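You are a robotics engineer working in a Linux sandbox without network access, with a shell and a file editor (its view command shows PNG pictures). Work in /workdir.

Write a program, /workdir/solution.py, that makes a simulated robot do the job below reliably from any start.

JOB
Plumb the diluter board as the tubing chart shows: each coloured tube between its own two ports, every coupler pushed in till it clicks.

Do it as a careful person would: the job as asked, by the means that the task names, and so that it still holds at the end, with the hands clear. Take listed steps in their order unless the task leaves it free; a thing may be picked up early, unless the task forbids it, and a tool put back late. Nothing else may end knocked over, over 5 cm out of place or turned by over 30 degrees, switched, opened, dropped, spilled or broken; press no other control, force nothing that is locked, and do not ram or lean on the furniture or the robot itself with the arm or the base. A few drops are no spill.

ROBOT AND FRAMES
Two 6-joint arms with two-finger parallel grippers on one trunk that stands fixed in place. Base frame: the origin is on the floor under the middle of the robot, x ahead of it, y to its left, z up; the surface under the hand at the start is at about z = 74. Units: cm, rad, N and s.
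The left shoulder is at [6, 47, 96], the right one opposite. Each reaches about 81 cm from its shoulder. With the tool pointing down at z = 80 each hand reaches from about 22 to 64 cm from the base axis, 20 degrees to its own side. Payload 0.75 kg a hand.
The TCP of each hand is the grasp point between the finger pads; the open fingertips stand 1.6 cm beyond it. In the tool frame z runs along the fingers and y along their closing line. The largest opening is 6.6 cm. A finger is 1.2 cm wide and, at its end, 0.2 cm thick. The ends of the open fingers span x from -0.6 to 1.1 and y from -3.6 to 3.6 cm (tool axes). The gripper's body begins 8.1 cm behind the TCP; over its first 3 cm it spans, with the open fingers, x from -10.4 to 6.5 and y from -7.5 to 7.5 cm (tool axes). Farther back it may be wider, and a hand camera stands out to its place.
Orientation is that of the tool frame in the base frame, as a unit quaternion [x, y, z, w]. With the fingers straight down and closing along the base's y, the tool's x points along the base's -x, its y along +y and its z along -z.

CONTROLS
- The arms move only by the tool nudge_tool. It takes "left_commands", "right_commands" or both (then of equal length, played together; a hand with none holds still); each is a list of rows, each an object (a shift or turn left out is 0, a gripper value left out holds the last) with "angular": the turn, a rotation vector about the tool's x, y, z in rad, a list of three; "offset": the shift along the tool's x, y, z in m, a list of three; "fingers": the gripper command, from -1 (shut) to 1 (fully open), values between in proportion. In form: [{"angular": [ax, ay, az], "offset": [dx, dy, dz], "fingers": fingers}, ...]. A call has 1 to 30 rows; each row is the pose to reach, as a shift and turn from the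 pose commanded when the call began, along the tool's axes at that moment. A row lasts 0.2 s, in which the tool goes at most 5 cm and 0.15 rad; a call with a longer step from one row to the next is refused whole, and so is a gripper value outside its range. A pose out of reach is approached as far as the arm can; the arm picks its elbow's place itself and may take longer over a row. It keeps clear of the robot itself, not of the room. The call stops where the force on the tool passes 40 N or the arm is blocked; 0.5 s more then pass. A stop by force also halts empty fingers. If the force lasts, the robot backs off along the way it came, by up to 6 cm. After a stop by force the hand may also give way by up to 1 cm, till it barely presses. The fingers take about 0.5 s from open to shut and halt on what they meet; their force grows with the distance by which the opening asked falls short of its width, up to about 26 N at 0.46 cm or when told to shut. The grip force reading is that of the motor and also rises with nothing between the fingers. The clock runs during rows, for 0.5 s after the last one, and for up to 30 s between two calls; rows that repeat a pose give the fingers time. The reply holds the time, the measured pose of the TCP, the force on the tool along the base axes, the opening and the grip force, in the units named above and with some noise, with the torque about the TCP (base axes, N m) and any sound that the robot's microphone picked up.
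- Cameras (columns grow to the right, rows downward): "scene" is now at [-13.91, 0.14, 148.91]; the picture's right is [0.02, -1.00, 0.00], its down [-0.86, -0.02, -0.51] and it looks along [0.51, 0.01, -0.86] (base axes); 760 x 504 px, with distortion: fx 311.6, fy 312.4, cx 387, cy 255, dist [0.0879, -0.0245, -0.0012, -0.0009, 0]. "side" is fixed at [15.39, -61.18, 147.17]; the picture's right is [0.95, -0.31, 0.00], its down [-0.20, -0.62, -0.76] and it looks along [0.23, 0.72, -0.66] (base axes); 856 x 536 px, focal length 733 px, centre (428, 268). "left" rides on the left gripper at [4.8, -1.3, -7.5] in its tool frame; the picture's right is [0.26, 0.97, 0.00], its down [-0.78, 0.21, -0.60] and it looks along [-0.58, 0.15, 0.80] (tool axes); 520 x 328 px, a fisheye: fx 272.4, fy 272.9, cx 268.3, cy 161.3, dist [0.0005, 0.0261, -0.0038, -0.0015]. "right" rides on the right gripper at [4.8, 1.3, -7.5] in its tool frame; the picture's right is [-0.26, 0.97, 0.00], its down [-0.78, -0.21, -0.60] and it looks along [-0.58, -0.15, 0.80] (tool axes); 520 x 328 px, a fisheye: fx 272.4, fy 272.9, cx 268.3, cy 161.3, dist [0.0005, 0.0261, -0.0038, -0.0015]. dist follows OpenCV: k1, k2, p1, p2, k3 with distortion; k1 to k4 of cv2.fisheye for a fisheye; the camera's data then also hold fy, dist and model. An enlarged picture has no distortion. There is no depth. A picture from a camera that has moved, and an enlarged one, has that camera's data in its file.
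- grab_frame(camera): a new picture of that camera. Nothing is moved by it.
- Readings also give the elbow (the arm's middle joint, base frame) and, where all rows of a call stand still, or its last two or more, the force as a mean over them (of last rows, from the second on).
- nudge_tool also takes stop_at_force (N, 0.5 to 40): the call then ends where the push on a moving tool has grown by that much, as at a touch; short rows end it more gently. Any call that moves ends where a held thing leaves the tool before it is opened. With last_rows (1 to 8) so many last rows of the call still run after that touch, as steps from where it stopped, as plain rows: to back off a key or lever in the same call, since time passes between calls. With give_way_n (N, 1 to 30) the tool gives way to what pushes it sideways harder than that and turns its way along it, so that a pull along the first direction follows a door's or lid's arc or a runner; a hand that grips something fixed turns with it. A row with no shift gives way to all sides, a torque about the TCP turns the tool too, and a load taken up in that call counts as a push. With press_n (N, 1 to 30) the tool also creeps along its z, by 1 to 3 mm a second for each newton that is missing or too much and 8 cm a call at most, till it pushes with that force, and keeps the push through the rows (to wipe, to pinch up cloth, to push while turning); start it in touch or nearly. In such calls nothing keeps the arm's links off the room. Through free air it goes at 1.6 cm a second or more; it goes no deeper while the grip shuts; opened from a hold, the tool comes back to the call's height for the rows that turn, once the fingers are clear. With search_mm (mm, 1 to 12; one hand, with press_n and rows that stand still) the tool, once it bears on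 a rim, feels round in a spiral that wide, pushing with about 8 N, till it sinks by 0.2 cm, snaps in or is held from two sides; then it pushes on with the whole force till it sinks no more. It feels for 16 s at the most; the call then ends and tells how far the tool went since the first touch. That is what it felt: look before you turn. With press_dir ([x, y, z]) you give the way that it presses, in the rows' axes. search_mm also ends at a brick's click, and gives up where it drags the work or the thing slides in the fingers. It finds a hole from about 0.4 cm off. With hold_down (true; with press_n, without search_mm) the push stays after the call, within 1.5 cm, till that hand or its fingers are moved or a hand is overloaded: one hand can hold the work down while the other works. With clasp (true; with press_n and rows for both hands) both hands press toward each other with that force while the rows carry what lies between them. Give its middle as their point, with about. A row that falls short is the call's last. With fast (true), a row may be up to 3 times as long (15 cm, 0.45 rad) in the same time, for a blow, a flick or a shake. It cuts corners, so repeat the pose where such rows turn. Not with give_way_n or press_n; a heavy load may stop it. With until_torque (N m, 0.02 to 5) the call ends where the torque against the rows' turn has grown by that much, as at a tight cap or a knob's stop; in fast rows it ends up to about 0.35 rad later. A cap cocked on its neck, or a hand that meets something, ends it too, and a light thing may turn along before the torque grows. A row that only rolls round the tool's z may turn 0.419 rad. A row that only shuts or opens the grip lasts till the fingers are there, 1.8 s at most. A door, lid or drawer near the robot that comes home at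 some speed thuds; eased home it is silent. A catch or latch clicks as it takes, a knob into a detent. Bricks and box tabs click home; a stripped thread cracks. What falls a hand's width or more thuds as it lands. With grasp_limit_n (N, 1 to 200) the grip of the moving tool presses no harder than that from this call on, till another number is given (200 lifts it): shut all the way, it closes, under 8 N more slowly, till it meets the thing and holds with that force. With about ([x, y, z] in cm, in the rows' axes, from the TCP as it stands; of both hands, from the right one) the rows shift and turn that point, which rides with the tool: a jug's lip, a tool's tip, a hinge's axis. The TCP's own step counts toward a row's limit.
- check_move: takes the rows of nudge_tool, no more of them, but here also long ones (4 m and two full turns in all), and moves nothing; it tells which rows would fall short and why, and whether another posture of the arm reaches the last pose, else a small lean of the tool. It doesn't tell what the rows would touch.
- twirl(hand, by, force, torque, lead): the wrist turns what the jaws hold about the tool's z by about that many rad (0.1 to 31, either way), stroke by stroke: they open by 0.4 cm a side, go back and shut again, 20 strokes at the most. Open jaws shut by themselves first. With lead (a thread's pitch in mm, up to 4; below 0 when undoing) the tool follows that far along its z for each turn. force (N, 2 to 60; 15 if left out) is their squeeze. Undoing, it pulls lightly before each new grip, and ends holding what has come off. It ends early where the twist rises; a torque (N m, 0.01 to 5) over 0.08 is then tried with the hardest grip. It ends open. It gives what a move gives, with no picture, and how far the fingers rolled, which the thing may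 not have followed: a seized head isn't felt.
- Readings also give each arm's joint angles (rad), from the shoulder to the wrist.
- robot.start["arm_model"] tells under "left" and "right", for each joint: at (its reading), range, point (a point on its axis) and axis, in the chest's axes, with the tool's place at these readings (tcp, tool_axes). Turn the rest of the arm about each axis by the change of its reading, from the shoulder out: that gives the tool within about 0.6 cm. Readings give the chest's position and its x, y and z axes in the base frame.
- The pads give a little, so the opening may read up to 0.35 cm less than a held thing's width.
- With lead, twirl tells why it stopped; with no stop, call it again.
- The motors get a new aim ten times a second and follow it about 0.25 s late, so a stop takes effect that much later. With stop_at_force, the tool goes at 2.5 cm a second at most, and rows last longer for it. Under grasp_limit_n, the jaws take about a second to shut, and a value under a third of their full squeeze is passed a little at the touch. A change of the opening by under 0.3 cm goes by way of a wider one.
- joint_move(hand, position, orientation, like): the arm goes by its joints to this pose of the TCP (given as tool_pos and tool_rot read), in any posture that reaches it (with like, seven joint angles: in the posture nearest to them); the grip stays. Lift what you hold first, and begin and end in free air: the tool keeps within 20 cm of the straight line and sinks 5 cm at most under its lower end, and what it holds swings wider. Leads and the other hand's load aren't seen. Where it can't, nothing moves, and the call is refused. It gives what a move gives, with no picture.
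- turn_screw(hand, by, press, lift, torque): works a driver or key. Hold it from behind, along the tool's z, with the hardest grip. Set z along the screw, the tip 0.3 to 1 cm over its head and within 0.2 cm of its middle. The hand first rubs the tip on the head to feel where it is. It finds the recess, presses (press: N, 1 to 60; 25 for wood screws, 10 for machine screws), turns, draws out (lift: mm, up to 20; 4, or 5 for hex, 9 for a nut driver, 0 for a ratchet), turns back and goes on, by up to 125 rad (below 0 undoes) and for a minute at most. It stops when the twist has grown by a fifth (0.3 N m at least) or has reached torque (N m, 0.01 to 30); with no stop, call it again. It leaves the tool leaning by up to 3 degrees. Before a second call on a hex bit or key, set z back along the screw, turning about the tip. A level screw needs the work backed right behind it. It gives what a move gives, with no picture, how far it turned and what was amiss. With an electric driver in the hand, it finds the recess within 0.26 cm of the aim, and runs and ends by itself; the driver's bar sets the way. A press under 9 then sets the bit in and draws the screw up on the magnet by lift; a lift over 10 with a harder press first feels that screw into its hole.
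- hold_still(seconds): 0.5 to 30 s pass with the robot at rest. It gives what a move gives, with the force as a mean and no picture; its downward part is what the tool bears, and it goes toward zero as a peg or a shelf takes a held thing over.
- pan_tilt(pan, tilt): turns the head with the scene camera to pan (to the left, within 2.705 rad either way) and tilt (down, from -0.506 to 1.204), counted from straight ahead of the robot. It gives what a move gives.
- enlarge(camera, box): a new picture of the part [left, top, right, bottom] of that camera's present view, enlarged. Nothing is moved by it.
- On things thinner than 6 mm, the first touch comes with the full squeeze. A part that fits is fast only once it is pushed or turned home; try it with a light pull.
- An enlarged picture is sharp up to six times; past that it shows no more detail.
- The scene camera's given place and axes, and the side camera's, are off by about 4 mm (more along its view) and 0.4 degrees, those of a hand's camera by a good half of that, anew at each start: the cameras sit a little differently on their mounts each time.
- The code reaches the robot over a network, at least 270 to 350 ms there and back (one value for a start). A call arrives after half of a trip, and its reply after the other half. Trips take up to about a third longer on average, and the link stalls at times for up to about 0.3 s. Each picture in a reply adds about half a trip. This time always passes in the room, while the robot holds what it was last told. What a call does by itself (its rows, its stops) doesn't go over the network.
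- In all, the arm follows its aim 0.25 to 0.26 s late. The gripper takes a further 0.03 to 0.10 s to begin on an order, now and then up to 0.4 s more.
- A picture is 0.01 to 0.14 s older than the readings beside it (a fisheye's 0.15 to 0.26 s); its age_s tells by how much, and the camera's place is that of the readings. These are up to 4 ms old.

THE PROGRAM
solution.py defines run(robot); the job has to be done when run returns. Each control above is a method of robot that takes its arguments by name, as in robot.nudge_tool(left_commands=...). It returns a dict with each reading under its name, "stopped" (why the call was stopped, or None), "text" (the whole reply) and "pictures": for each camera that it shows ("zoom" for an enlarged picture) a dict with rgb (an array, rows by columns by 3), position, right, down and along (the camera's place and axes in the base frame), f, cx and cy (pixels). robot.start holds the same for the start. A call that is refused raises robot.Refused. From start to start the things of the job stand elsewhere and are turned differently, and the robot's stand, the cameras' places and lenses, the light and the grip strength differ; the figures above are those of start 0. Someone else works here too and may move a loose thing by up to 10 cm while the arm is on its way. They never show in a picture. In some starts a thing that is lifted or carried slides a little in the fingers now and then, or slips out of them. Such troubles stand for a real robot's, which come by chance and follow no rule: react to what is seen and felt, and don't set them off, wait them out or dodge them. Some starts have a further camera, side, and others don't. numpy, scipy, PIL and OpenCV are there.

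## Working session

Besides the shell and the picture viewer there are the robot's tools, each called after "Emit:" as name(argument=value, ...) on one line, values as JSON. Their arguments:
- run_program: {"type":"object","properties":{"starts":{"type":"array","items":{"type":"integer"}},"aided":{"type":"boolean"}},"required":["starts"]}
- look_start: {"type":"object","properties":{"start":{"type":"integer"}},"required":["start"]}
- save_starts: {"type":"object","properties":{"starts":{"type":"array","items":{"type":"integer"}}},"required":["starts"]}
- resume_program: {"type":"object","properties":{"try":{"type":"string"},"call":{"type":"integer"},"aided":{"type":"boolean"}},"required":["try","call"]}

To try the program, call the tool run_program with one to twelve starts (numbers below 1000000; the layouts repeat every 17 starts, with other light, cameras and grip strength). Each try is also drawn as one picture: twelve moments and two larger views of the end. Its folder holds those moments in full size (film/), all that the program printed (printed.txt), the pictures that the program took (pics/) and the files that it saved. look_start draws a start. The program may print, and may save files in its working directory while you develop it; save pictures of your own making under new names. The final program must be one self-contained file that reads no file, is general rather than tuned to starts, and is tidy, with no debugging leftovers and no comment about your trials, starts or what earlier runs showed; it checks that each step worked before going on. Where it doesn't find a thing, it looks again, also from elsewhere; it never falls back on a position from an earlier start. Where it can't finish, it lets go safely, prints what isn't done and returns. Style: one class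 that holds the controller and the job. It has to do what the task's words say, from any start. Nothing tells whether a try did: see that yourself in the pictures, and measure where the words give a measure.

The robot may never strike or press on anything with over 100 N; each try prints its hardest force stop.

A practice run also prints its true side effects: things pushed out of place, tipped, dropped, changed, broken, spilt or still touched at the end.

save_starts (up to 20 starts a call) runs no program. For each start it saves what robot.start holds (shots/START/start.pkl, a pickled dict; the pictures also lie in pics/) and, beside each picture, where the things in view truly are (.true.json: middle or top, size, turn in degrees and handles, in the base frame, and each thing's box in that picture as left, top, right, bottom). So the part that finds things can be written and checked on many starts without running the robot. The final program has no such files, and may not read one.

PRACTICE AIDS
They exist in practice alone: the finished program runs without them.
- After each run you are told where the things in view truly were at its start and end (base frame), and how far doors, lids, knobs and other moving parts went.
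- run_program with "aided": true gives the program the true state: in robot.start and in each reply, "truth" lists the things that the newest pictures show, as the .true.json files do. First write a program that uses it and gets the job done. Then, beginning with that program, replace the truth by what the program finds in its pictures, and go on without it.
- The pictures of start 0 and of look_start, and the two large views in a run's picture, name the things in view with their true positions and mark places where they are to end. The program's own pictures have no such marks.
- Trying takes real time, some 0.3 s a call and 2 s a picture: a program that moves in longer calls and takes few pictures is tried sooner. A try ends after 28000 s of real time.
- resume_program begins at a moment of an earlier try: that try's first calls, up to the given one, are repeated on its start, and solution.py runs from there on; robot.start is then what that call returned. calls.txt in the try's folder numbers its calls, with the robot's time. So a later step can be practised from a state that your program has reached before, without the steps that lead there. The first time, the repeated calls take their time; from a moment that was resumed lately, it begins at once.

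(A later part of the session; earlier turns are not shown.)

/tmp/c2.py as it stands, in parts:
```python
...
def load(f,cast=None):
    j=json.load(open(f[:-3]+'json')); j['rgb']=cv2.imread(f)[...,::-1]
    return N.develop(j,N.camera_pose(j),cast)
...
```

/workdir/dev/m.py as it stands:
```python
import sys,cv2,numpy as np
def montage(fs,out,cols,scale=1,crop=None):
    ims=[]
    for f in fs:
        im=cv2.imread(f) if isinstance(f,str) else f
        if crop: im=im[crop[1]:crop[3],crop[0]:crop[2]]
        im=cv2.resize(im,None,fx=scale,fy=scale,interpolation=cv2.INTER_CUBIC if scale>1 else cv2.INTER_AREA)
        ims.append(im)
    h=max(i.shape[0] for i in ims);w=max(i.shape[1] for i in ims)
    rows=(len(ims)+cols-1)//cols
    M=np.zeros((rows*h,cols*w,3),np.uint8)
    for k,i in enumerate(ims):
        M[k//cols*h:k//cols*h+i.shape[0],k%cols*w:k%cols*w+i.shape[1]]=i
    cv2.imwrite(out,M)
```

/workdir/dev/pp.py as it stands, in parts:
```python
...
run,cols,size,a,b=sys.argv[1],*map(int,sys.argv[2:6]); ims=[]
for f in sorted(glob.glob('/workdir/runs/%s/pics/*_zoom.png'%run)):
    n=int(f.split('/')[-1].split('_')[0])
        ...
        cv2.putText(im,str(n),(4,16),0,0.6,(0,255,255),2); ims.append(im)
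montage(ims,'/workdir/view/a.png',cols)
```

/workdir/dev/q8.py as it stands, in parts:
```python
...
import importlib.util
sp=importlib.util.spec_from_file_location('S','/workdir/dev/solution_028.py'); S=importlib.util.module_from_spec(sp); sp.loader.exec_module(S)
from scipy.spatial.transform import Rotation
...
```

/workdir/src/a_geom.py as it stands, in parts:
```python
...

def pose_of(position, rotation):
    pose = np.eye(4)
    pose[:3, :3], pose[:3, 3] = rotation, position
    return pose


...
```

Emit:
run_program(starts=[4023,4024,4025,4026,4027,4028,68003,68004,68008,68011,68013,68016])

```text
start 4023: the program ran to its end; ended at 929 s after 393 calls; force stops 0; side effects: none; picture: runs/032_start4023/film.png
truly, at the start (base frame, cm): black tube middle [42.4, -10.1, 74.3]; black coupler middle [46.1, 8.5, 74.7], turned -10.0 degrees; black coupler middle [38.4, -28.7, 74.7], turned -11.0 degrees; blue tube middle [30.2, -10.3, 74.3]; blue coupler middle [32.4, 4.6, 74.7], turned -9.0 degrees; blue coupler middle [27.8, -25.1, 74.7], turned -9.0 degrees; green tube middle [35.9, 1.3, 74.4]; green coupler middle [35.2, 14.8, 74.7], turned 2.0 degrees; green coupler middle [36.3, -12.2, 74.7], turned 2.0 degrees; red tube middle [39.3, -8.3, 74.4]; red coupler middle [41.1, 4.1, 74.7], turned -9.0 degrees; red coupler middle [37.3, -20.6, 74.7], turned -9.0 degrees; yellow tube middle [44.3, 3.9, 74.7]; yellow coupler middle [42.4, 16.3, 74.7], turned 6.0 degrees; yellow coupler middle [46.3, -8.4, 74.7], turned 3.0 degrees
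truly, at the end (base frame, cm): black tube middle [55.8, -6.7, 87.2]; black coupler middle [51.6, 3.5, 78.7], turned 32.0 degrees; black coupler middle [59.2, -18.0, 78.7], turned -77.0 degrees; blue tube middle [60.1, 13.1, 86.3]; blue coupler middle [59.2, 20.0, 78.7], turned -45.0 degrees; blue coupler middle [60.8, 7.0, 78.7], turned 158.0 degrees; green tube middle [56.8, -4.2, 85.8]; green coupler middle [51.6, -3.0, 78.7], turned -54.0 degrees; green coupler middle [60.8, -5.0, 78.7], turned -176.0 degrees; red tube middle [52.4, 16.0, 85.5]; red coupler middle [52.8, 20.0, 78.7], turned -65.0 degrees; red coupler middle [51.6, 13.0, 78.7], turned -151.0 degrees; yellow tube middle [52.3, -13.9, 85.5]; yellow coupler middle [51.6, -11.0, 78.7], turned -30.0 degrees; yellow coupler middle [52.8, -18.0, 78.7], turned -66.0 degrees; thumb nut middle [46.7, -52.8, 82.8], turned -90.0 degrees
All ten couplers clicked home.

start 4024: the program ran to its end; ended at 748 s after 324 calls; force stops 0; side effects: none; picture: runs/032_start4024/film.png
truly, at the start (base frame, cm): black tube middle [29.5, -7.5, 74.3]; black coupler middle [28.4, 11.5, 74.7], turned 3.0 degrees; black coupler middle [30.2, -26.5, 74.7], turned 3.0 degrees; blue tube middle [33.7, -1.9, 74.3]; blue coupler middle [32.8, 13.0, 74.7], turned 3.0 degrees; blue coupler middle [34.4, -16.9, 74.7], turned 3.0 degrees; green tube middle [37.0, 3.9, 74.4]; green coupler middle [36.9, 17.4, 74.7], turned 0.0 degrees; green coupler middle [36.9, -9.6, 74.7], turned 0.0 degrees; red tube middle [43.4, -11.4, 74.4]; red coupler middle [40.6, 0.8, 74.7], turned 13.0 degrees; red coupler middle [46.2, -23.6, 74.7], turned 13.0 degrees; yellow tube middle [43.9, 7.7, 74.4]; yellow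 coupler middle [43.0, 20.1, 74.7], turned 4.0 degrees; yellow coupler middle [44.7, -4.8, 74.7], turned 4.0 degrees
truly, at the end (base frame, cm): black tube middle [55.7, -6.9, 87.2]; black coupler middle [51.6, 3.5, 78.7], turned 79.0 degrees; black coupler middle [59.2, -18.0, 78.7], turned -92.0 degrees; blue tube middle [60.2, 13.0, 86.4]; blue coupler middle [59.2, 20.0, 78.7], turned -47.0 degrees; blue coupler middle [60.8, 7.0, 78.7], turned 155.0 degrees; green tube middle [56.5, -4.1, 85.9]; green coupler middle [51.6, -3.0, 78.7], turned -58.0 degrees; green coupler middle [60.8, -5.0, 78.7], turned -117.0 degrees; red tube middle [52.4, 16.0, 85.5]; red coupler middle [52.8, 20.0, 78.7], turned -69.0 degrees; red coupler middle [51.6, 13.0, 78.7], turned -135.0 degrees; yellow tube middle [52.5, -14.0, 85.5]; yellow coupler middle [51.6, -11.0, 78.7], turned -23.0 degrees; yellow coupler middle [52.8, -18.0, 78.7], turned -71.0 degrees; thumb nut middle [46.7, -52.8, 82.8], turned -90.0 degrees
All ten couplers clicked home.

start 4025: the program ran to its end; ended at 835 s after 383 calls; force stops 0; side effects: none; picture: runs/032_start4025/film.png
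truly, at the start (base frame, cm): black tube middle [29.0, -18.6, 74.3]; black coupler middle [23.9, -0.3, 74.7], turned 14.0 degrees; black coupler middle [34.1, -36.9, 74.7], turned 16.0 degrees; blue tube middle [28.8, -15.6, 74.6]; blue coupler middle [29.7, -0.7, 74.7], turned 1.0 degrees; blue coupler middle [25.6, -30.2, 74.7], turned -22.0 degrees; green tube middle [32.4, 1.4, 74.4]; green coupler middle [32.5, 14.9, 74.7], turned 1.0 degrees; green coupler middle [31.3, -12.0, 74.7], turned -5.0 degrees; red tube middle [34.2, -9.0, 74.4]; red coupler middle [34.5, 3.5, 74.7], turned -1.0 degrees; red coupler middle [33.2, -21.5, 74.7], turned -6.0 degrees; yellow tube middle [40.7, -10.4, 74.4]; yellow coupler middle [40.3, 2.1, 74.7], turned 1.0 degrees; yellow coupler middle [40.9, -22.9, 74.7], turned 1.0 degrees; tubing chart middle [73.9, -10.4, 87.3], turned -83.0 degrees
truly, at the end (base frame, cm): black tube middle [50.7, -16.8, 87.2]; black coupler middle [46.6, -6.5, 78.7], turned 66.0 degrees; black coupler middle [54.2, -28.0, 78.7], turned -72.0 degrees; blue tube middle [55.2, 3.8, 86.4]; blue coupler middle [54.2, 10.0, 78.7], turned 29.0 degrees; blue coupler middle [55.8, -3.0, 78.7], turned -70.0 degrees; green tube middle [51.5, -13.9, 85.9]; green coupler middle [46.6, -12.9, 78.7], turned -52.0 degrees; green coupler middle [55.8, -15.0, 78.7], turned -107.0 degrees; red tube middle [47.5, 6.1, 85.5]; red coupler middle [47.8, 10.1, 78.7], turned -71.0 degrees; red coupler middle [46.6, 3.0, 78.7], turned -138.0 degrees; yellow tube middle [47.4, -23.9, 85.5]; yellow coupler middle [46.6, -20.9, 78.7], turned -8.0 degrees; yellow coupler middle [47.8, -28.0, 78.7], turned -70.0 degrees; thumb nut middle [41.7, -62.8, 82.8], turned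 -90.0 degrees
All ten couplers clicked home.

start 4026: the program ran to its end; ended at 985 s after 450 calls; force stops 0; side effects: none; picture: runs/032_start4026/film.png
truly, at the start (base frame, cm): black tube middle [24.1, -5.1, 74.3]; black coupler middle [23.4, 13.9, 74.7], turned 2.0 degrees; black coupler middle [24.6, -24.1, 74.7], turned 2.0 degrees; blue tube middle [28.8, -8.4, 74.3]; blue coupler middle [29.2, 6.6, 74.7], turned -2.0 degrees; blue coupler middle [28.2, -23.4, 74.7], turned -2.0 degrees; green tube middle [32.0, 4.2, 74.4]; green coupler middle [33.3, 17.6, 74.7], turned -6.0 degrees; green coupler middle [30.5, -9.2, 74.7], turned -6.0 degrees; red tube middle [33.6, -4.7, 74.4]; red coupler middle [34.8, 7.8, 74.7], turned -6.0 degrees; red coupler middle [32.3, -17.1, 74.7], turned -6.0 degrees; yellow tube middle [39.8, -7.9, 74.4]; yellow coupler middle [38.9, 4.5, 74.7], turned 4.0 degrees; yellow coupler middle [40.6, -20.4, 74.7], turned 4.0 degrees; crusted mirror middle [52.5, -45.0, 76.0], turned -90.0 degrees
truly, at the end (base frame, cm): black tube middle [50.6, -11.8, 87.2]; black coupler middle [46.6, -1.5, 78.7], turned 79.0 degrees; black coupler middle [54.2, -23.0, 78.7], turned -63.0 degrees; blue tube middle [55.2, 8.8, 86.4]; blue coupler middle [54.2, 15.0, 78.7], turned 0.0 degrees; blue coupler middle [55.8, 2.0, 78.7], turned -73.0 degrees; green tube middle [51.4, -9.3, 85.9]; green coupler middle [46.6, -8.0, 78.7], turned -66.0 degrees; green coupler middle [55.8, -10.0, 78.7], turned -118.0 degrees; red tube middle [47.3, 11.0, 85.5]; red coupler middle [47.8, 15.0, 78.7], turned -75.0 degrees; red coupler middle [46.6, 8.0, 78.7], turned -112.0 degrees; yellow tube middle [47.2,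 -19.0, 85.5]; yellow coupler middle [46.6, -16.0, 78.7], turned -39.0 degrees; yellow coupler middle [47.8, -23.0, 78.7], turned -43.0 degrees; thumb nut middle [41.7, -57.8, 82.8], turned -90.0 degrees
All ten couplers clicked home.

start 4027: the program ran to its end; ended at 765 s after 315 calls; force stops 0; side effects: none; picture: runs/032_start4027/film.png
truly, at the start (base frame, cm): black tube middle [29.4, -0.1, 74.3]; black coupler middle [31.1, 18.8, 74.7], turned -6.0 degrees; black coupler middle [27.4, -19.0, 74.7], turned -6.0 degrees; blue tube middle [33.6, -7.1, 74.3]; blue coupler middle [32.3, 7.9, 74.7], turned 4.0 degrees; blue coupler middle [34.5, -22.0, 74.7], turned 4.0 degrees; green tube middle [36.4, 4.2, 74.4]; green coupler middle [35.4, 17.7, 74.7], turned 4.0 degrees; green coupler middle [37.2, -9.3, 74.7], turned 4.0 degrees; red tube middle [41.0, -3.5, 74.4]; red coupler middle [41.0, 8.9, 74.7], turned -1.0 degrees; red coupler middle [40.8, -16.0, 74.7], turned -1.0 degrees; yellow tube middle [44.1, 13.4, 74.4]; yellow coupler middle [42.3, 25.7, 74.7], turned 7.0 degrees; yellow coupler middle [45.6, 1.0, 74.7], turned 7.0 degrees
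truly, at the end (base frame, cm): black tube middle [55.9, -6.9, 87.2]; black coupler middle [51.6, 3.5, 78.7], turned 33.0 degrees; black coupler middle [59.2, -18.0, 78.7], turned -92.0 degrees; blue tube middle [60.3, 13.0, 86.3]; blue coupler middle [59.2, 20.0, 78.7], turned -46.0 degrees; blue coupler middle [60.8, 7.0, 78.7], turned 159.0 degrees; green tube middle [56.5, -4.1, 85.9]; green coupler middle [51.6, -3.0, 78.7], turned -56.0 degrees; green coupler middle [60.8, -5.0, 78.7], turned -112.0 degrees; red tube middle [52.5, 16.0, 85.5]; red coupler middle [52.8, 20.0, 78.7], turned -67.0 degrees; red coupler middle [51.6, 13.0, 78.7], turned -129.0 degrees; yellow tube middle [52.6, -15.0, 85.5]; yellow coupler middle [51.6, -11.0, 78.7], turned -19.0 degrees; yellow coupler middle [52.8, -18.0, 78.7], turned -115.0 degrees; thumb nut middle [46.7, -52.8, 82.8], turned -90.0 degrees
All ten couplers clicked home.

start 4028: the program ran to its end; ended at 961 s after 434 calls; force stops 0; side effects: none; picture: runs/032_start4028/film.png
truly, at the start (base frame, cm): black tube middle [24.7, -4.0, 74.3]; black coupler middle [24.5, 15.0, 74.7], turned 0.0 degrees; black coupler middle [24.5, -23.0, 74.7], turned 0.0 degrees; blue tube middle [27.7, -13.7, 74.3]; blue coupler middle [27.2, 1.3, 74.7], turned 1.0 degrees; blue coupler middle [27.9, -28.7, 74.7], turned 1.0 degrees; green tube middle [30.2, 2.7, 74.4]; green coupler middle [28.7, 16.1, 74.7], turned 6.0 degrees; green coupler middle [31.4, -10.8, 74.7], turned 6.0 degrees; red tube middle [36.5, -9.3, 74.4]; red coupler middle [34.3, 3.0, 74.7], turned 10.0 degrees; red coupler middle [38.6, -21.6, 74.7], turned 10.0 degrees; yellow tube middle [38.7, 3.6, 74.4]; yellow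 coupler middle [38.8, 16.1, 74.7], turned -1.0 degrees; yellow coupler middle [38.4, -8.9, 74.7], turned -1.0 degrees; crusted mirror middle [52.5, -45.0, 76.0], turned -90.0 degrees
truly, at the end (base frame, cm): black tube middle [50.7, -11.8, 87.2]; black coupler middle [46.6, -1.5, 78.7], turned 68.0 degrees; black coupler middle [54.2, -23.0, 78.7], turned -76.0 degrees; blue tube middle [55.2, 8.7, 86.4]; blue coupler middle [54.2, 15.0, 78.7], turned -18.0 degrees; blue coupler middle [55.8, 2.0, 78.7], turned -73.0 degrees; green tube middle [51.4, -9.3, 85.9]; green coupler middle [46.6, -8.0, 78.7], turned -70.0 degrees; green coupler middle [55.8, -10.0, 78.7], turned -118.0 degrees; red tube middle [47.4, 10.9, 85.5]; red coupler middle [47.8, 15.0, 78.7], turned -81.0 degrees; red coupler middle [46.6, 8.0, 78.7], turned -147.0 degrees; yellow tube middle [47.3, -19.0, 85.5]; yellow coupler middle [46.6, -16.0, 78.7], turned -28.0 degrees; yellow coupler middle [47.8, -23.0, 78.7], turned -54.0 degrees; thumb nut middle [41.7, -57.8, 82.8], turned -90.0 degrees
All ten couplers clicked home.

start 68003: the program ran to its end; ended at 774 s after 342 calls; force stops 0; side effects: none; picture: runs/032_start68003/film.png
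truly, at the start (base frame, cm): black tube middle [28.6, 7.2, 74.3]; black coupler middle [28.1, 26.2, 74.7], turned 1.0 degrees; black coupler middle [28.7, -11.8, 74.7], turned 1.0 degrees; blue tube middle [32.4, -4.2, 74.3]; blue coupler middle [33.8, 10.8, 74.7], turned -6.0 degrees; blue coupler middle [30.8, -19.1, 74.7], turned -6.0 degrees; green tube middle [38.1, 10.2, 74.4]; green coupler middle [38.8, 23.6, 74.7], turned -4.0 degrees; green coupler middle [37.2, -3.3, 74.7], turned -4.0 degrees; red tube middle [43.8, -13.6, 74.4]; red coupler middle [42.3, -1.2, 74.7], turned 9.0 degrees; red coupler middle [43.7, -26.1, 74.7], turned -4.0 degrees; yellow tube middle [40.6, -2.6, 74.4]; yellow coupler middle [43.8, 9.5, 74.7], turned -15.0 degrees; yellow coupler middle [37.3, -14.6, 74.7], turned -15.0 degrees
truly, at the end (base frame, cm): black tube middle [55.8, -7.4, 87.2]; black coupler middle [51.6, 3.5, 78.7], turned -54.0 degrees; black coupler middle [59.2, -18.0, 78.7], turned -145.0 degrees; blue tube middle [60.2, 13.2, 86.4]; blue coupler middle [59.2, 20.0, 78.7], turned -44.0 degrees; blue coupler middle [60.8, 7.0, 78.7], turned 160.0 degrees; green tube middle [56.7, -4.1, 85.8]; green coupler middle [51.6, -3.0, 78.7], turned -54.0 degrees; green coupler middle [60.8, -5.1, 78.7], turned -130.0 degrees; red tube middle [52.4, 16.0, 85.5]; red coupler middle [52.8, 20.0, 78.7], turned -65.0 degrees; red coupler middle [51.6, 13.0, 78.7], turned -121.0 degrees; yellow tube middle [52.5, -13.9, 85.5]; yellow coupler middle [51.6, -11.0, 78.7], turned 10.0 degrees; yellow coupler middle [52.8, -18.0, 78.7], turned -67.0 degrees; thumb nut middle [46.7, -52.8, 82.8], turned -90.0 degrees
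All ten couplers clicked home.

start 68004: the program ran to its end; ended at 2293 s after 823 calls; force stops 5, the hardest at 40 N; side effects: none; picture: runs/032_start68004/film.png
truly, at the start (base frame, cm): black tube middle [23.4, -1.1, 74.3]; black coupler middle [23.7, 17.9, 74.7], turned -1.0 degrees; black coupler middle [22.8, -20.1, 74.7], turned -1.0 degrees; blue tube middle [29.0, -3.5, 74.3]; blue coupler middle [27.3, 11.4, 74.7], turned 6.0 degrees; blue coupler middle [30.4, -18.4, 74.7], turned 6.0 degrees; green tube middle [30.2, 5.9, 74.4]; green coupler middle [28.1, 19.2, 74.7], turned 9.0 degrees; green coupler middle [32.1, -7.5, 74.7], turned 9.0 degrees; red tube middle [36.5, -5.4, 74.4]; red coupler middle [35.4, 7.1, 74.7], turned 5.0 degrees; red coupler middle [37.5, -17.8, 74.7], turned 5.0 degrees; yellow tube middle [40.1, 8.3, 74.4]; yellow coupler middle [41.4, 20.7, 74.7], turned -7.0 degrees; yellow coupler middle [38.6, -4.1, 74.7], turned -7.0 degrees
truly, at the end (base frame, cm): black tube middle [49.2, -7.3, 86.7]; black coupler middle [46.6, 3.5, 78.7], turned 162.0 degrees; black coupler middle [54.2, -18.0, 78.7], turned -82.0 degrees; blue tube middle [55.0, 13.1, 86.3]; blue coupler middle [54.2, 20.0, 78.7], turned -14.0 degrees; blue coupler middle [55.8, 7.0, 78.7], turned 146.0 degrees; green tube middle [52.7, -2.7, 85.2]; green coupler middle [46.6, -3.0, 78.7], turned 7.0 degrees; green coupler middle [55.8, -5.0, 78.7], turned -167.0 degrees; red tube middle [47.3, 15.9, 85.5]; red coupler middle [47.8, 20.0, 78.7], turned -79.0 degrees; red coupler middle [46.6, 13.0, 78.7], turned -106.0 degrees; yellow tube middle [48.1, -14.1, 85.4]; yellow coupler middle [46.6, -11.0, 78.7], turned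 29.0 degrees; yellow coupler middle [47.8, -18.0, 78.7], turned -79.0 degrees; thumb nut middle [41.7, -52.8, 82.8], turned -90.0 degrees
All ten couplers clicked home.

start 68008: the program ran to its end; ended at 908 s after 361 calls; force stops 0; side effects: none; picture: runs/032_start68008/film.png
truly, at the start (base frame, cm): black tube middle [28.6, -6.7, 74.3]; black coupler middle [29.1, 12.3, 74.7], turned -2.0 degrees; black coupler middle [27.7, -25.7, 74.7], turned -2.0 degrees; blue tube middle [35.2, -12.6, 74.3]; blue coupler middle [32.5, 2.2, 74.7], turned 10.0 degrees; blue coupler middle [37.7, -27.4, 74.7], turned 10.0 degrees; green tube middle [40.6, 6.8, 74.4]; green coupler middle [44.3, 19.8, 74.7], turned -17.0 degrees; green coupler middle [36.6, -6.1, 74.7], turned -16.0 degrees; red tube middle [40.9, -7.4, 74.6]; red coupler middle [36.4, 4.3, 74.7], turned 9.0 degrees; red coupler middle [44.8, -19.2, 74.7], turned 17.0 degrees; yellow tube middle [43.2, 0.1, 74.6]; yellow coupler middle [40.1, 12.2, 74.7], turned 3.0 degrees; yellow coupler middle [46.0, -12.1, 74.7], turned 13.0 degrees; crusted mirror middle [57.5, -45.0, 76.0], turned -90.0 degrees
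truly, at the end (base frame, cm): black tube middle [55.8, -11.8, 87.2]; black coupler middle [51.6, -1.5, 78.7], turned 61.0 degrees; black coupler middle [59.2, -23.0, 78.7], turned -90.0 degrees; blue tube middle [60.0, 8.1, 86.3]; blue coupler middle [59.2, 15.0, 78.7], turned -49.0 degrees; blue coupler middle [60.8, 2.0, 78.7], turned 147.0 degrees; green tube middle [57.4, -8.1, 85.3]; green coupler middle [60.8, -10.0, 78.7], turned 98.0 degrees; green coupler middle [51.6, -8.0, 78.7], turned -79.0 degrees; red tube middle [52.0, 11.9, 85.5]; red coupler middle [52.8, 15.0, 78.7], turned -171.0 degrees; red coupler middle [51.6, 8.0, 78.7], turned 1.0 degrees; yellow tube middle [52.2, -19.8, 85.5]; yellow coupler middle [51.6, -16.0, 78.7], turned -118.0 degrees; yellow coupler middle [52.8, -23.0, 78.7], turned -44.0 degrees; thumb nut middle [46.7, -57.8, 82.8], turned -90.0 degrees
All ten couplers clicked home.

start 68011: the program ran to its end; ended at 1051 s after 412 calls; force stops 1, the hardest at 40 N; side effects: none; picture: runs/032_start68011/film.png
truly, at the start (base frame, cm): black tube middle [42.4, -10.1, 74.3]; black coupler middle [46.1, 8.5, 74.7], turned -10.0 degrees; black coupler middle [38.4, -28.7, 74.7], turned -11.0 degrees; blue tube middle [30.2, -10.3, 74.3]; blue coupler middle [32.4, 4.6, 74.7], turned -9.0 degrees; blue coupler middle [27.8, -25.1, 74.7], turned -9.0 degrees; green tube middle [35.9, 1.3, 74.4]; green coupler middle [35.2, 14.8, 74.7], turned 2.0 degrees; green coupler middle [36.3, -12.2, 74.7], turned 2.0 degrees; red tube middle [39.3, -8.3, 74.4]; red coupler middle [41.1, 4.1, 74.7], turned -9.0 degrees; red coupler middle [37.3, -20.6, 74.7], turned -9.0 degrees; yellow tube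 middle [44.3, 3.9, 74.7]; yellow coupler middle [42.4, 16.3, 74.7], turned 6.0 degrees; yellow coupler middle [46.3, -8.4, 74.7], turned 3.0 degrees; crusted mirror middle [57.5, -40.0, 76.0], turned -90.0 degrees
truly, at the end (base frame, cm): black tube middle [55.2, -7.5, 86.8]; black coupler middle [51.6, 3.5, 78.7], turned 58.0 degrees; black coupler middle [59.2, -18.0, 78.7], turned -78.0 degrees; blue tube middle [60.0, 13.2, 86.3]; blue coupler middle [59.2, 20.0, 78.7], turned -54.0 degrees; blue coupler middle [60.8, 7.0, 78.7], turned 160.0 degrees; green tube middle [57.1, -4.0, 85.8]; green coupler middle [51.7, -3.0, 78.8], turned -39.0 degrees; green coupler middle [60.8, -5.0, 78.7], turned -164.0 degrees; red tube middle [52.4, 16.0, 85.5]; red coupler middle [52.8, 20.0, 78.7], turned -65.0 degrees; red coupler middle [51.6, 13.0, 78.7], turned -150.0 degrees; yellow tube middle [52.5, -15.1, 85.5]; yellow coupler middle [51.6, -11.0, 78.8], turned -46.0 degrees; yellow coupler middle [52.8, -18.0, 78.7], turned -115.0 degrees; thumb nut middle [46.7, -52.8, 82.8], turned -90.0 degrees
All ten couplers clicked home.

start 68013: the program ran to its end; ended at 929 s after 417 calls; force stops 0; side effects: none; picture: runs/032_start68013/film.png
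truly, at the start (base frame, cm): black tube middle [29.0, -18.6, 74.3]; black coupler middle [23.9, -0.3, 74.7], turned 14.0 degrees; black coupler middle [34.1, -36.9, 74.7], turned 15.0 degrees; blue tube middle [28.8, -15.6, 74.6]; blue coupler middle [29.7, -0.7, 74.7], turned 1.0 degrees; blue coupler middle [25.6, -30.2, 74.7], turned -22.0 degrees; green tube middle [32.4, 1.4, 74.4]; green coupler middle [32.5, 14.9, 74.7], turned 1.0 degrees; green coupler middle [31.3, -12.0, 74.7], turned -5.0 degrees; red tube middle [34.2, -9.0, 74.4]; red coupler middle [34.5, 3.5, 74.7], turned -1.0 degrees; red coupler middle [33.2, -21.5, 74.7], turned -6.0 degrees; yellow tube middle [40.7, -10.4, 74.4]; yellow coupler middle [40.3, 2.1, 74.7], turned 1.0 degrees; yellow coupler middle [40.8, -22.9, 74.7], turned 1.0 degrees; crusted mirror middle [52.5, -50.0, 76.0], turned -90.0 degrees
truly, at the end (base frame, cm): black tube middle [50.6, -16.8, 87.2]; black coupler middle [46.6, -6.5, 78.7], turned 64.0 degrees; black coupler middle [54.2, -28.0, 78.7], turned -71.0 degrees; blue tube middle [55.1, 3.9, 86.4]; blue coupler middle [54.2, 10.0, 78.7], turned 70.0 degrees; blue coupler middle [55.8, -3.0, 78.7], turned -80.0 degrees; green tube middle [51.4, -14.2, 85.9]; green coupler middle [46.6, -13.0, 78.7], turned -52.0 degrees; green coupler middle [55.8, -15.1, 78.7], turned -97.0 degrees; red tube middle [47.5, 6.0, 85.5]; red coupler middle [47.8, 10.0, 78.7], turned -63.0 degrees; red coupler middle [46.6, 3.0, 78.7], turned -139.0 degrees; yellow tube middle [47.4, -24.0, 85.5]; yellow coupler middle [46.6, -21.0, 78.7], turned -34.0 degrees; yellow coupler middle [47.8, -28.0, 78.7], turned -59.0 degrees; thumb nut middle [41.7, -62.8, 82.8], turned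 -90.0 degrees
All ten couplers clicked home.

start 68016: the program ran to its end; ended at 773 s after 357 calls; force stops 0; side effects: none; picture: runs/032_start68016/film.png
truly, at the start (base frame, cm): black tube middle [24.7, -4.0, 74.3]; black coupler middle [24.5, 15.0, 74.7], turned 0.0 degrees; black coupler middle [24.5, -23.0, 74.7], turned 0.0 degrees; blue tube middle [27.7, -13.7, 74.3]; blue coupler middle [27.2, 1.3, 74.7], turned 1.0 degrees; blue coupler middle [27.9, -28.7, 74.7], turned 1.0 degrees; green tube middle [30.2, 2.7, 74.4]; green coupler middle [28.7, 16.1, 74.7], turned 6.0 degrees; green coupler middle [31.4, -10.8, 74.7], turned 6.0 degrees; red tube middle [36.5, -9.3, 74.4]; red coupler middle [34.3, 3.0, 74.7], turned 10.0 degrees; red coupler middle [38.6, -21.6, 74.7], turned 10.0 degrees; yellow tube middle [38.7, 3.6, 74.4]; yellow coupler middle [38.8, 16.1, 74.7], turned -1.0 degrees; yellow coupler middle [38.4, -8.9, 74.7], turned -1.0 degrees; crusted mirror middle [52.5, -45.0, 76.0], turned -90.0 degrees
truly, at the end (base frame, cm): black tube middle [50.6, -11.9, 87.2]; black coupler middle [46.6, -1.5, 78.7], turned 65.0 degrees; black coupler middle [54.2, -23.0, 78.7], turned -67.0 degrees; blue tube middle [55.3, 8.7, 86.4]; blue coupler middle [54.2, 15.0, 78.7], turned -19.0 degrees; blue coupler middle [55.8, 2.0, 78.7], turned -74.0 degrees; green tube middle [51.6, -9.2, 85.9]; green coupler middle [46.6, -8.0, 78.7], turned -70.0 degrees; green coupler middle [55.8, -10.1, 78.7], turned -117.0 degrees; red tube middle [47.3, 11.1, 85.5]; red coupler middle [47.8, 15.0, 78.7], turned -74.0 degrees; red coupler middle [46.6, 8.0, 78.7], turned -135.0 degrees; yellow tube middle [47.4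, -19.0, 85.5]; yellow coupler middle [46.6, -16.0, 78.7], turned -31.0 degrees; yellow coupler middle [47.8, -23.0, 78.7], turned -55.0 degrees; thumb nut middle [41.7, -57.8, 82.8], turned -90.0 degrees
All ten couplers clicked home.
```

```bash
cd /workdir && cat > dev/ov.py <<'EOF'
import sys,glob,json; sys.path.insert(0,'/workdir/dev')
from m import montage
import cv2
run,cols,size=sys.argv[1],int(sys.argv[2]),int(sys.argv[3]); ims=[]
for f in sorted(glob.glob('/workdir/runs/%s/pics/*_zoom.png'%run),key=lambda f:int(f.split('/')[-1].split('_')[0]))[2:]:
    if json.load(open(f[:-3]+'json'))['position'][2]<140: continue
    n=int(f.split('/')[-1].split('_')[0])
    im=cv2.imread(f); h,w=im.shape[:2]; im=im[int(.1*h):int(.85*h),int(.05*w):int(.85*w)]
    im=cv2.resize(im,None,fx=size/max(im.shape),fy=size/max(im.shape),interpolation=cv2.INTER_AREA); im=cv2.convertScaleAbs(im,alpha=1.4)
    cv2.putText(im,str(n),(4,16),0,0.6,(0,255,255),2); ims.append(im)
montage(ims,'/workdir/view/a.png',cols); print(len(ims))
EOF
python dev/ov.py 032_start68004 6 310
```

```text
43
```

View /workdir/view/a.png

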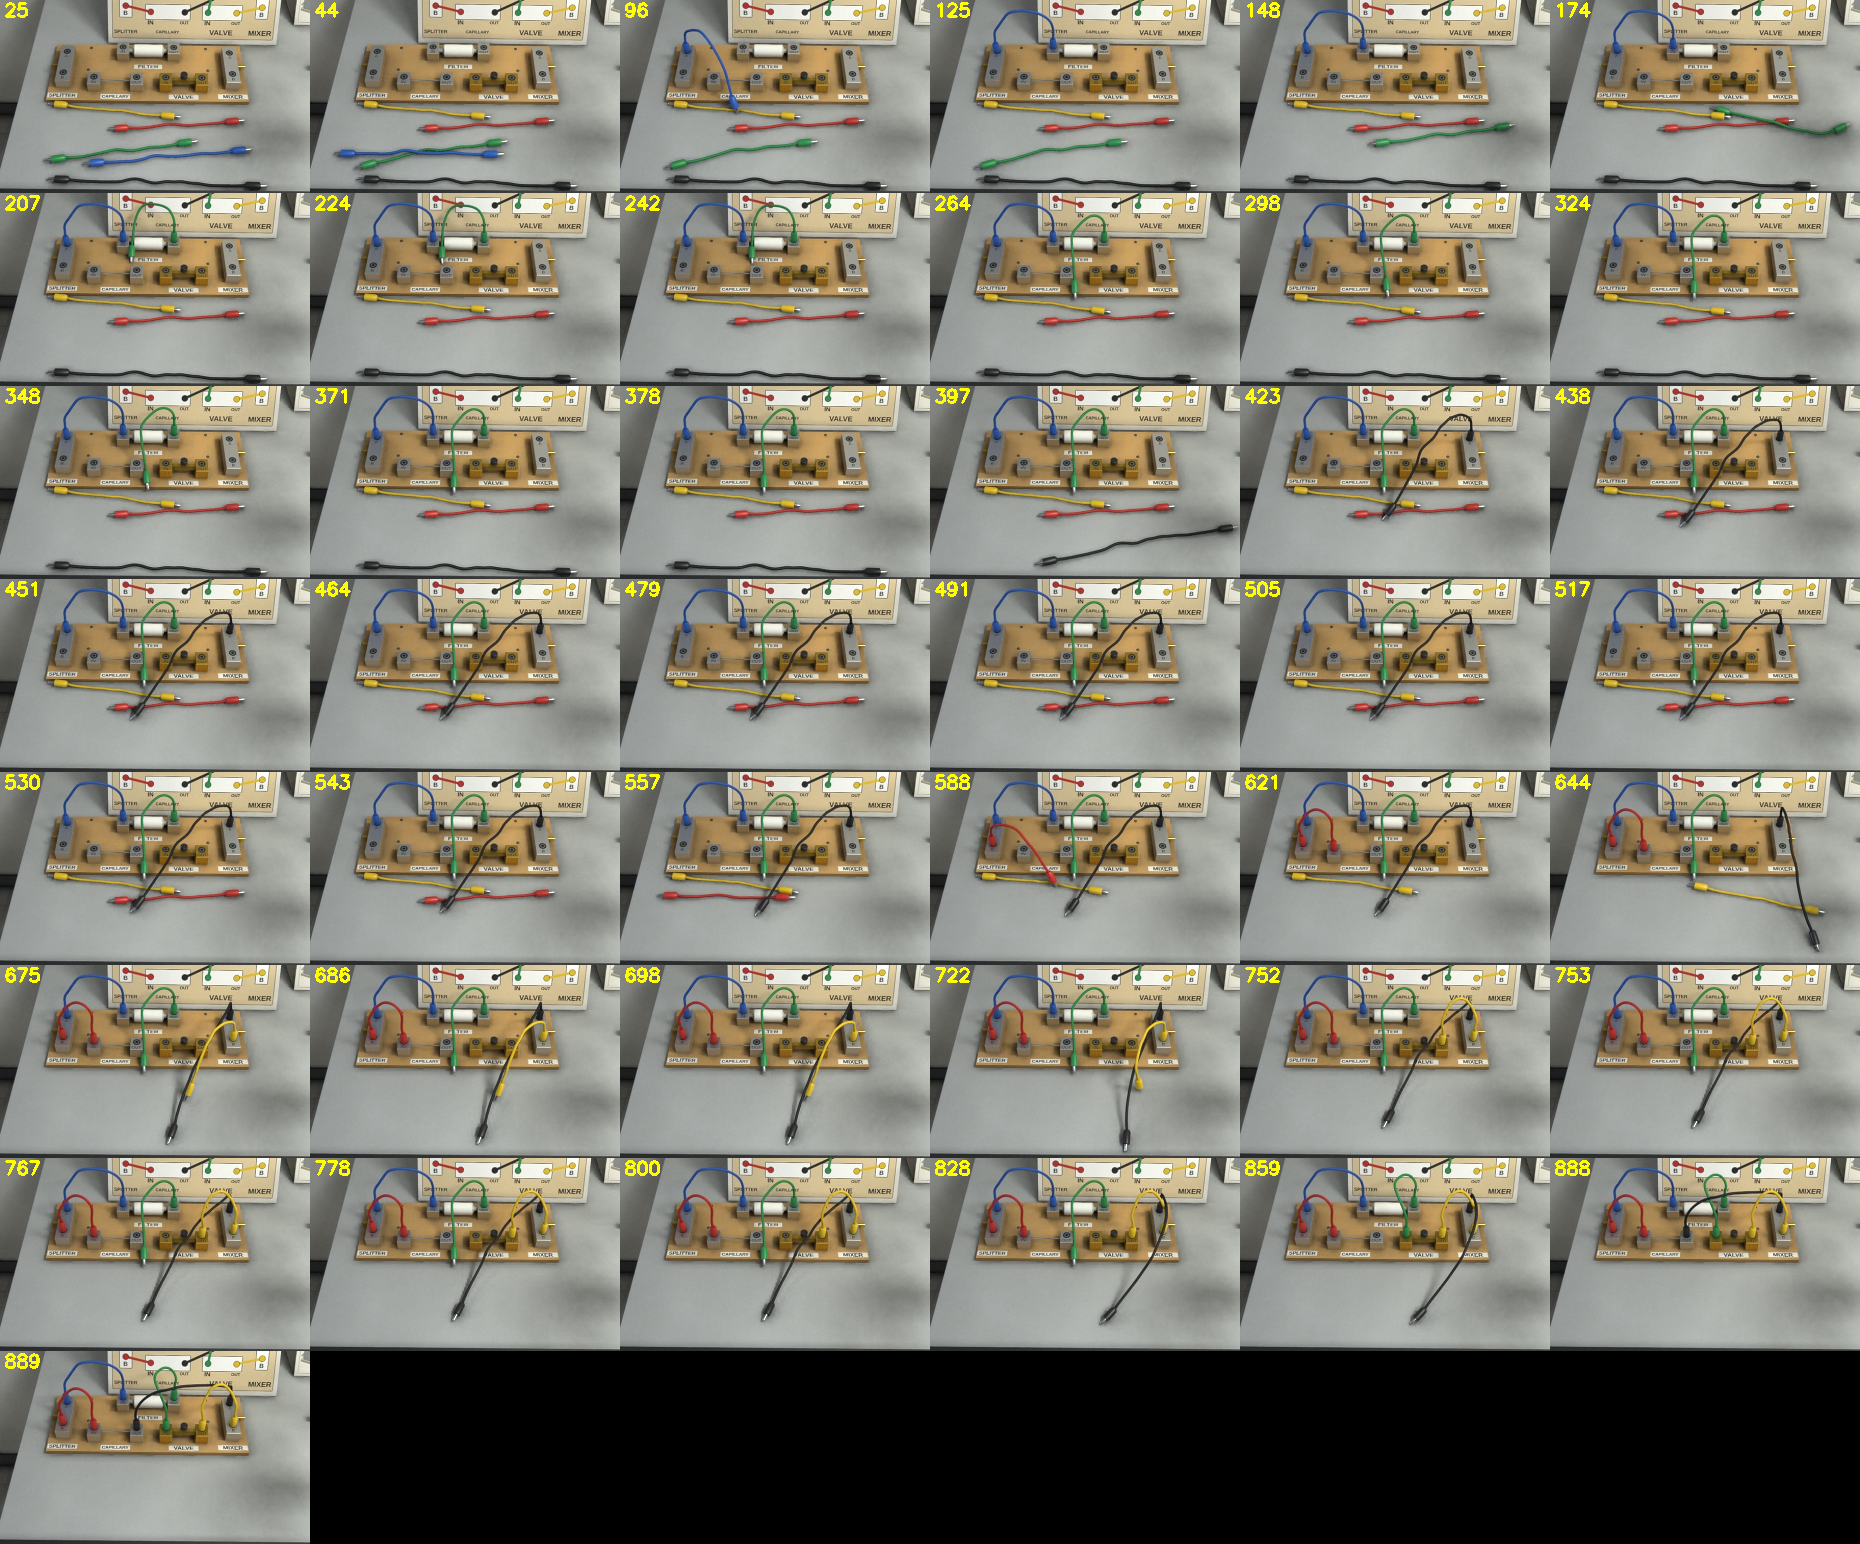

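```bash
cd /workdir && md5sum solution.py dev/solution_031.py && wc -l solution.py && ls && ls runs 2>/dev/null | tail -15; cat dev/ov.py
```

```text
8a5a9d6716fae43eaebefdbfc4e224f1  solution.py
8a5a9d6716fae43eaebefdbfc4e224f1  dev/solution_031.py
1736 solution.py
__pycache__
dev
pics
runs
shots
solution.py
src
src_v1
src_v2
src_v3
src_v4
src_v5
src_v6
src_v7
src_v8
src_v9
start0
view
031_start4020
031_start4021
031_start4022
032_start4023
032_start4024
032_start4025
032_start4026
032_start4027
032_start4028
032_start68003
032_start68004
032_start68008
032_start68011
032_start68013
032_start68016
import sys,glob,json; sys.path.insert(0,'/workdir/dev')
from m import montage
import cv2
run,cols,size=sys.argv[1],int(sys.argv[2]),int(sys.argv[3]); ims=[]
for f in sorted(glob.glob('/workdir/runs/%s/pics/*_zoom.png'%run),key=lambda f:int(f.split('/')[-1].split('_')[0]))[2:]:
    if json.load(open(f[:-3]+'json'))['position'][2]<140: continue
    n=int(f.split('/')[-1].split('_')[0])
    im=cv2.imread(f); h,w=im.shape[:2]; im=im[int(.1*h):int(.85*h),int(.05*w):int(.85*w)]
    im=cv2.resize(im,None,fx=size/max(im.shape),fy=size/max(im.shape),interpolation=cv2.INTER_AREA); im=cv2.convertScaleAbs(im,alpha=1.4)
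    cv2.putText(im,str(n),(4,16),0,0.6,(0,255,255),2); ims.append(im)
montage(ims,'/workdir/view/a.png',cols); print(len(ims))
```

```bash
cd /workdir && python dev/ov.py 032_start68011 5 370; ls runs/032_start68011; cat runs/032_start68011/printed.txt | head -30; grep -n -i -E "stop|force" runs/032_start68011/calls.txt | head -20; head -20 runs/032_start68011/calls.txt | cut -c1-250
```

```text
20
calls.txt
film
film.png
pics
printed.txt
solution.py
All ten couplers clicked home.
1 0.9 s joint_move
2 5.7 s nudge_tool
3 6.7 s joint_move
4 11.5 s nudge_tool
5 13.1 s pan_tilt
6 13.3 s grab_frame
7 13.8 s enlarge
8 14.6 s enlarge
9 16.4 s joint_move
10 22.6 s nudge_tool
11 22.9 s enlarge
12 23.4 s enlarge
13 29.9 s nudge_tool
14 30.9 s joint_move
15 37.7 s nudge_tool
16 38.0 s enlarge
17 38.5 s enlarge
18 45.5 s nudge_tool
19 45.7 s enlarge
20 63.6 s joint_move
```

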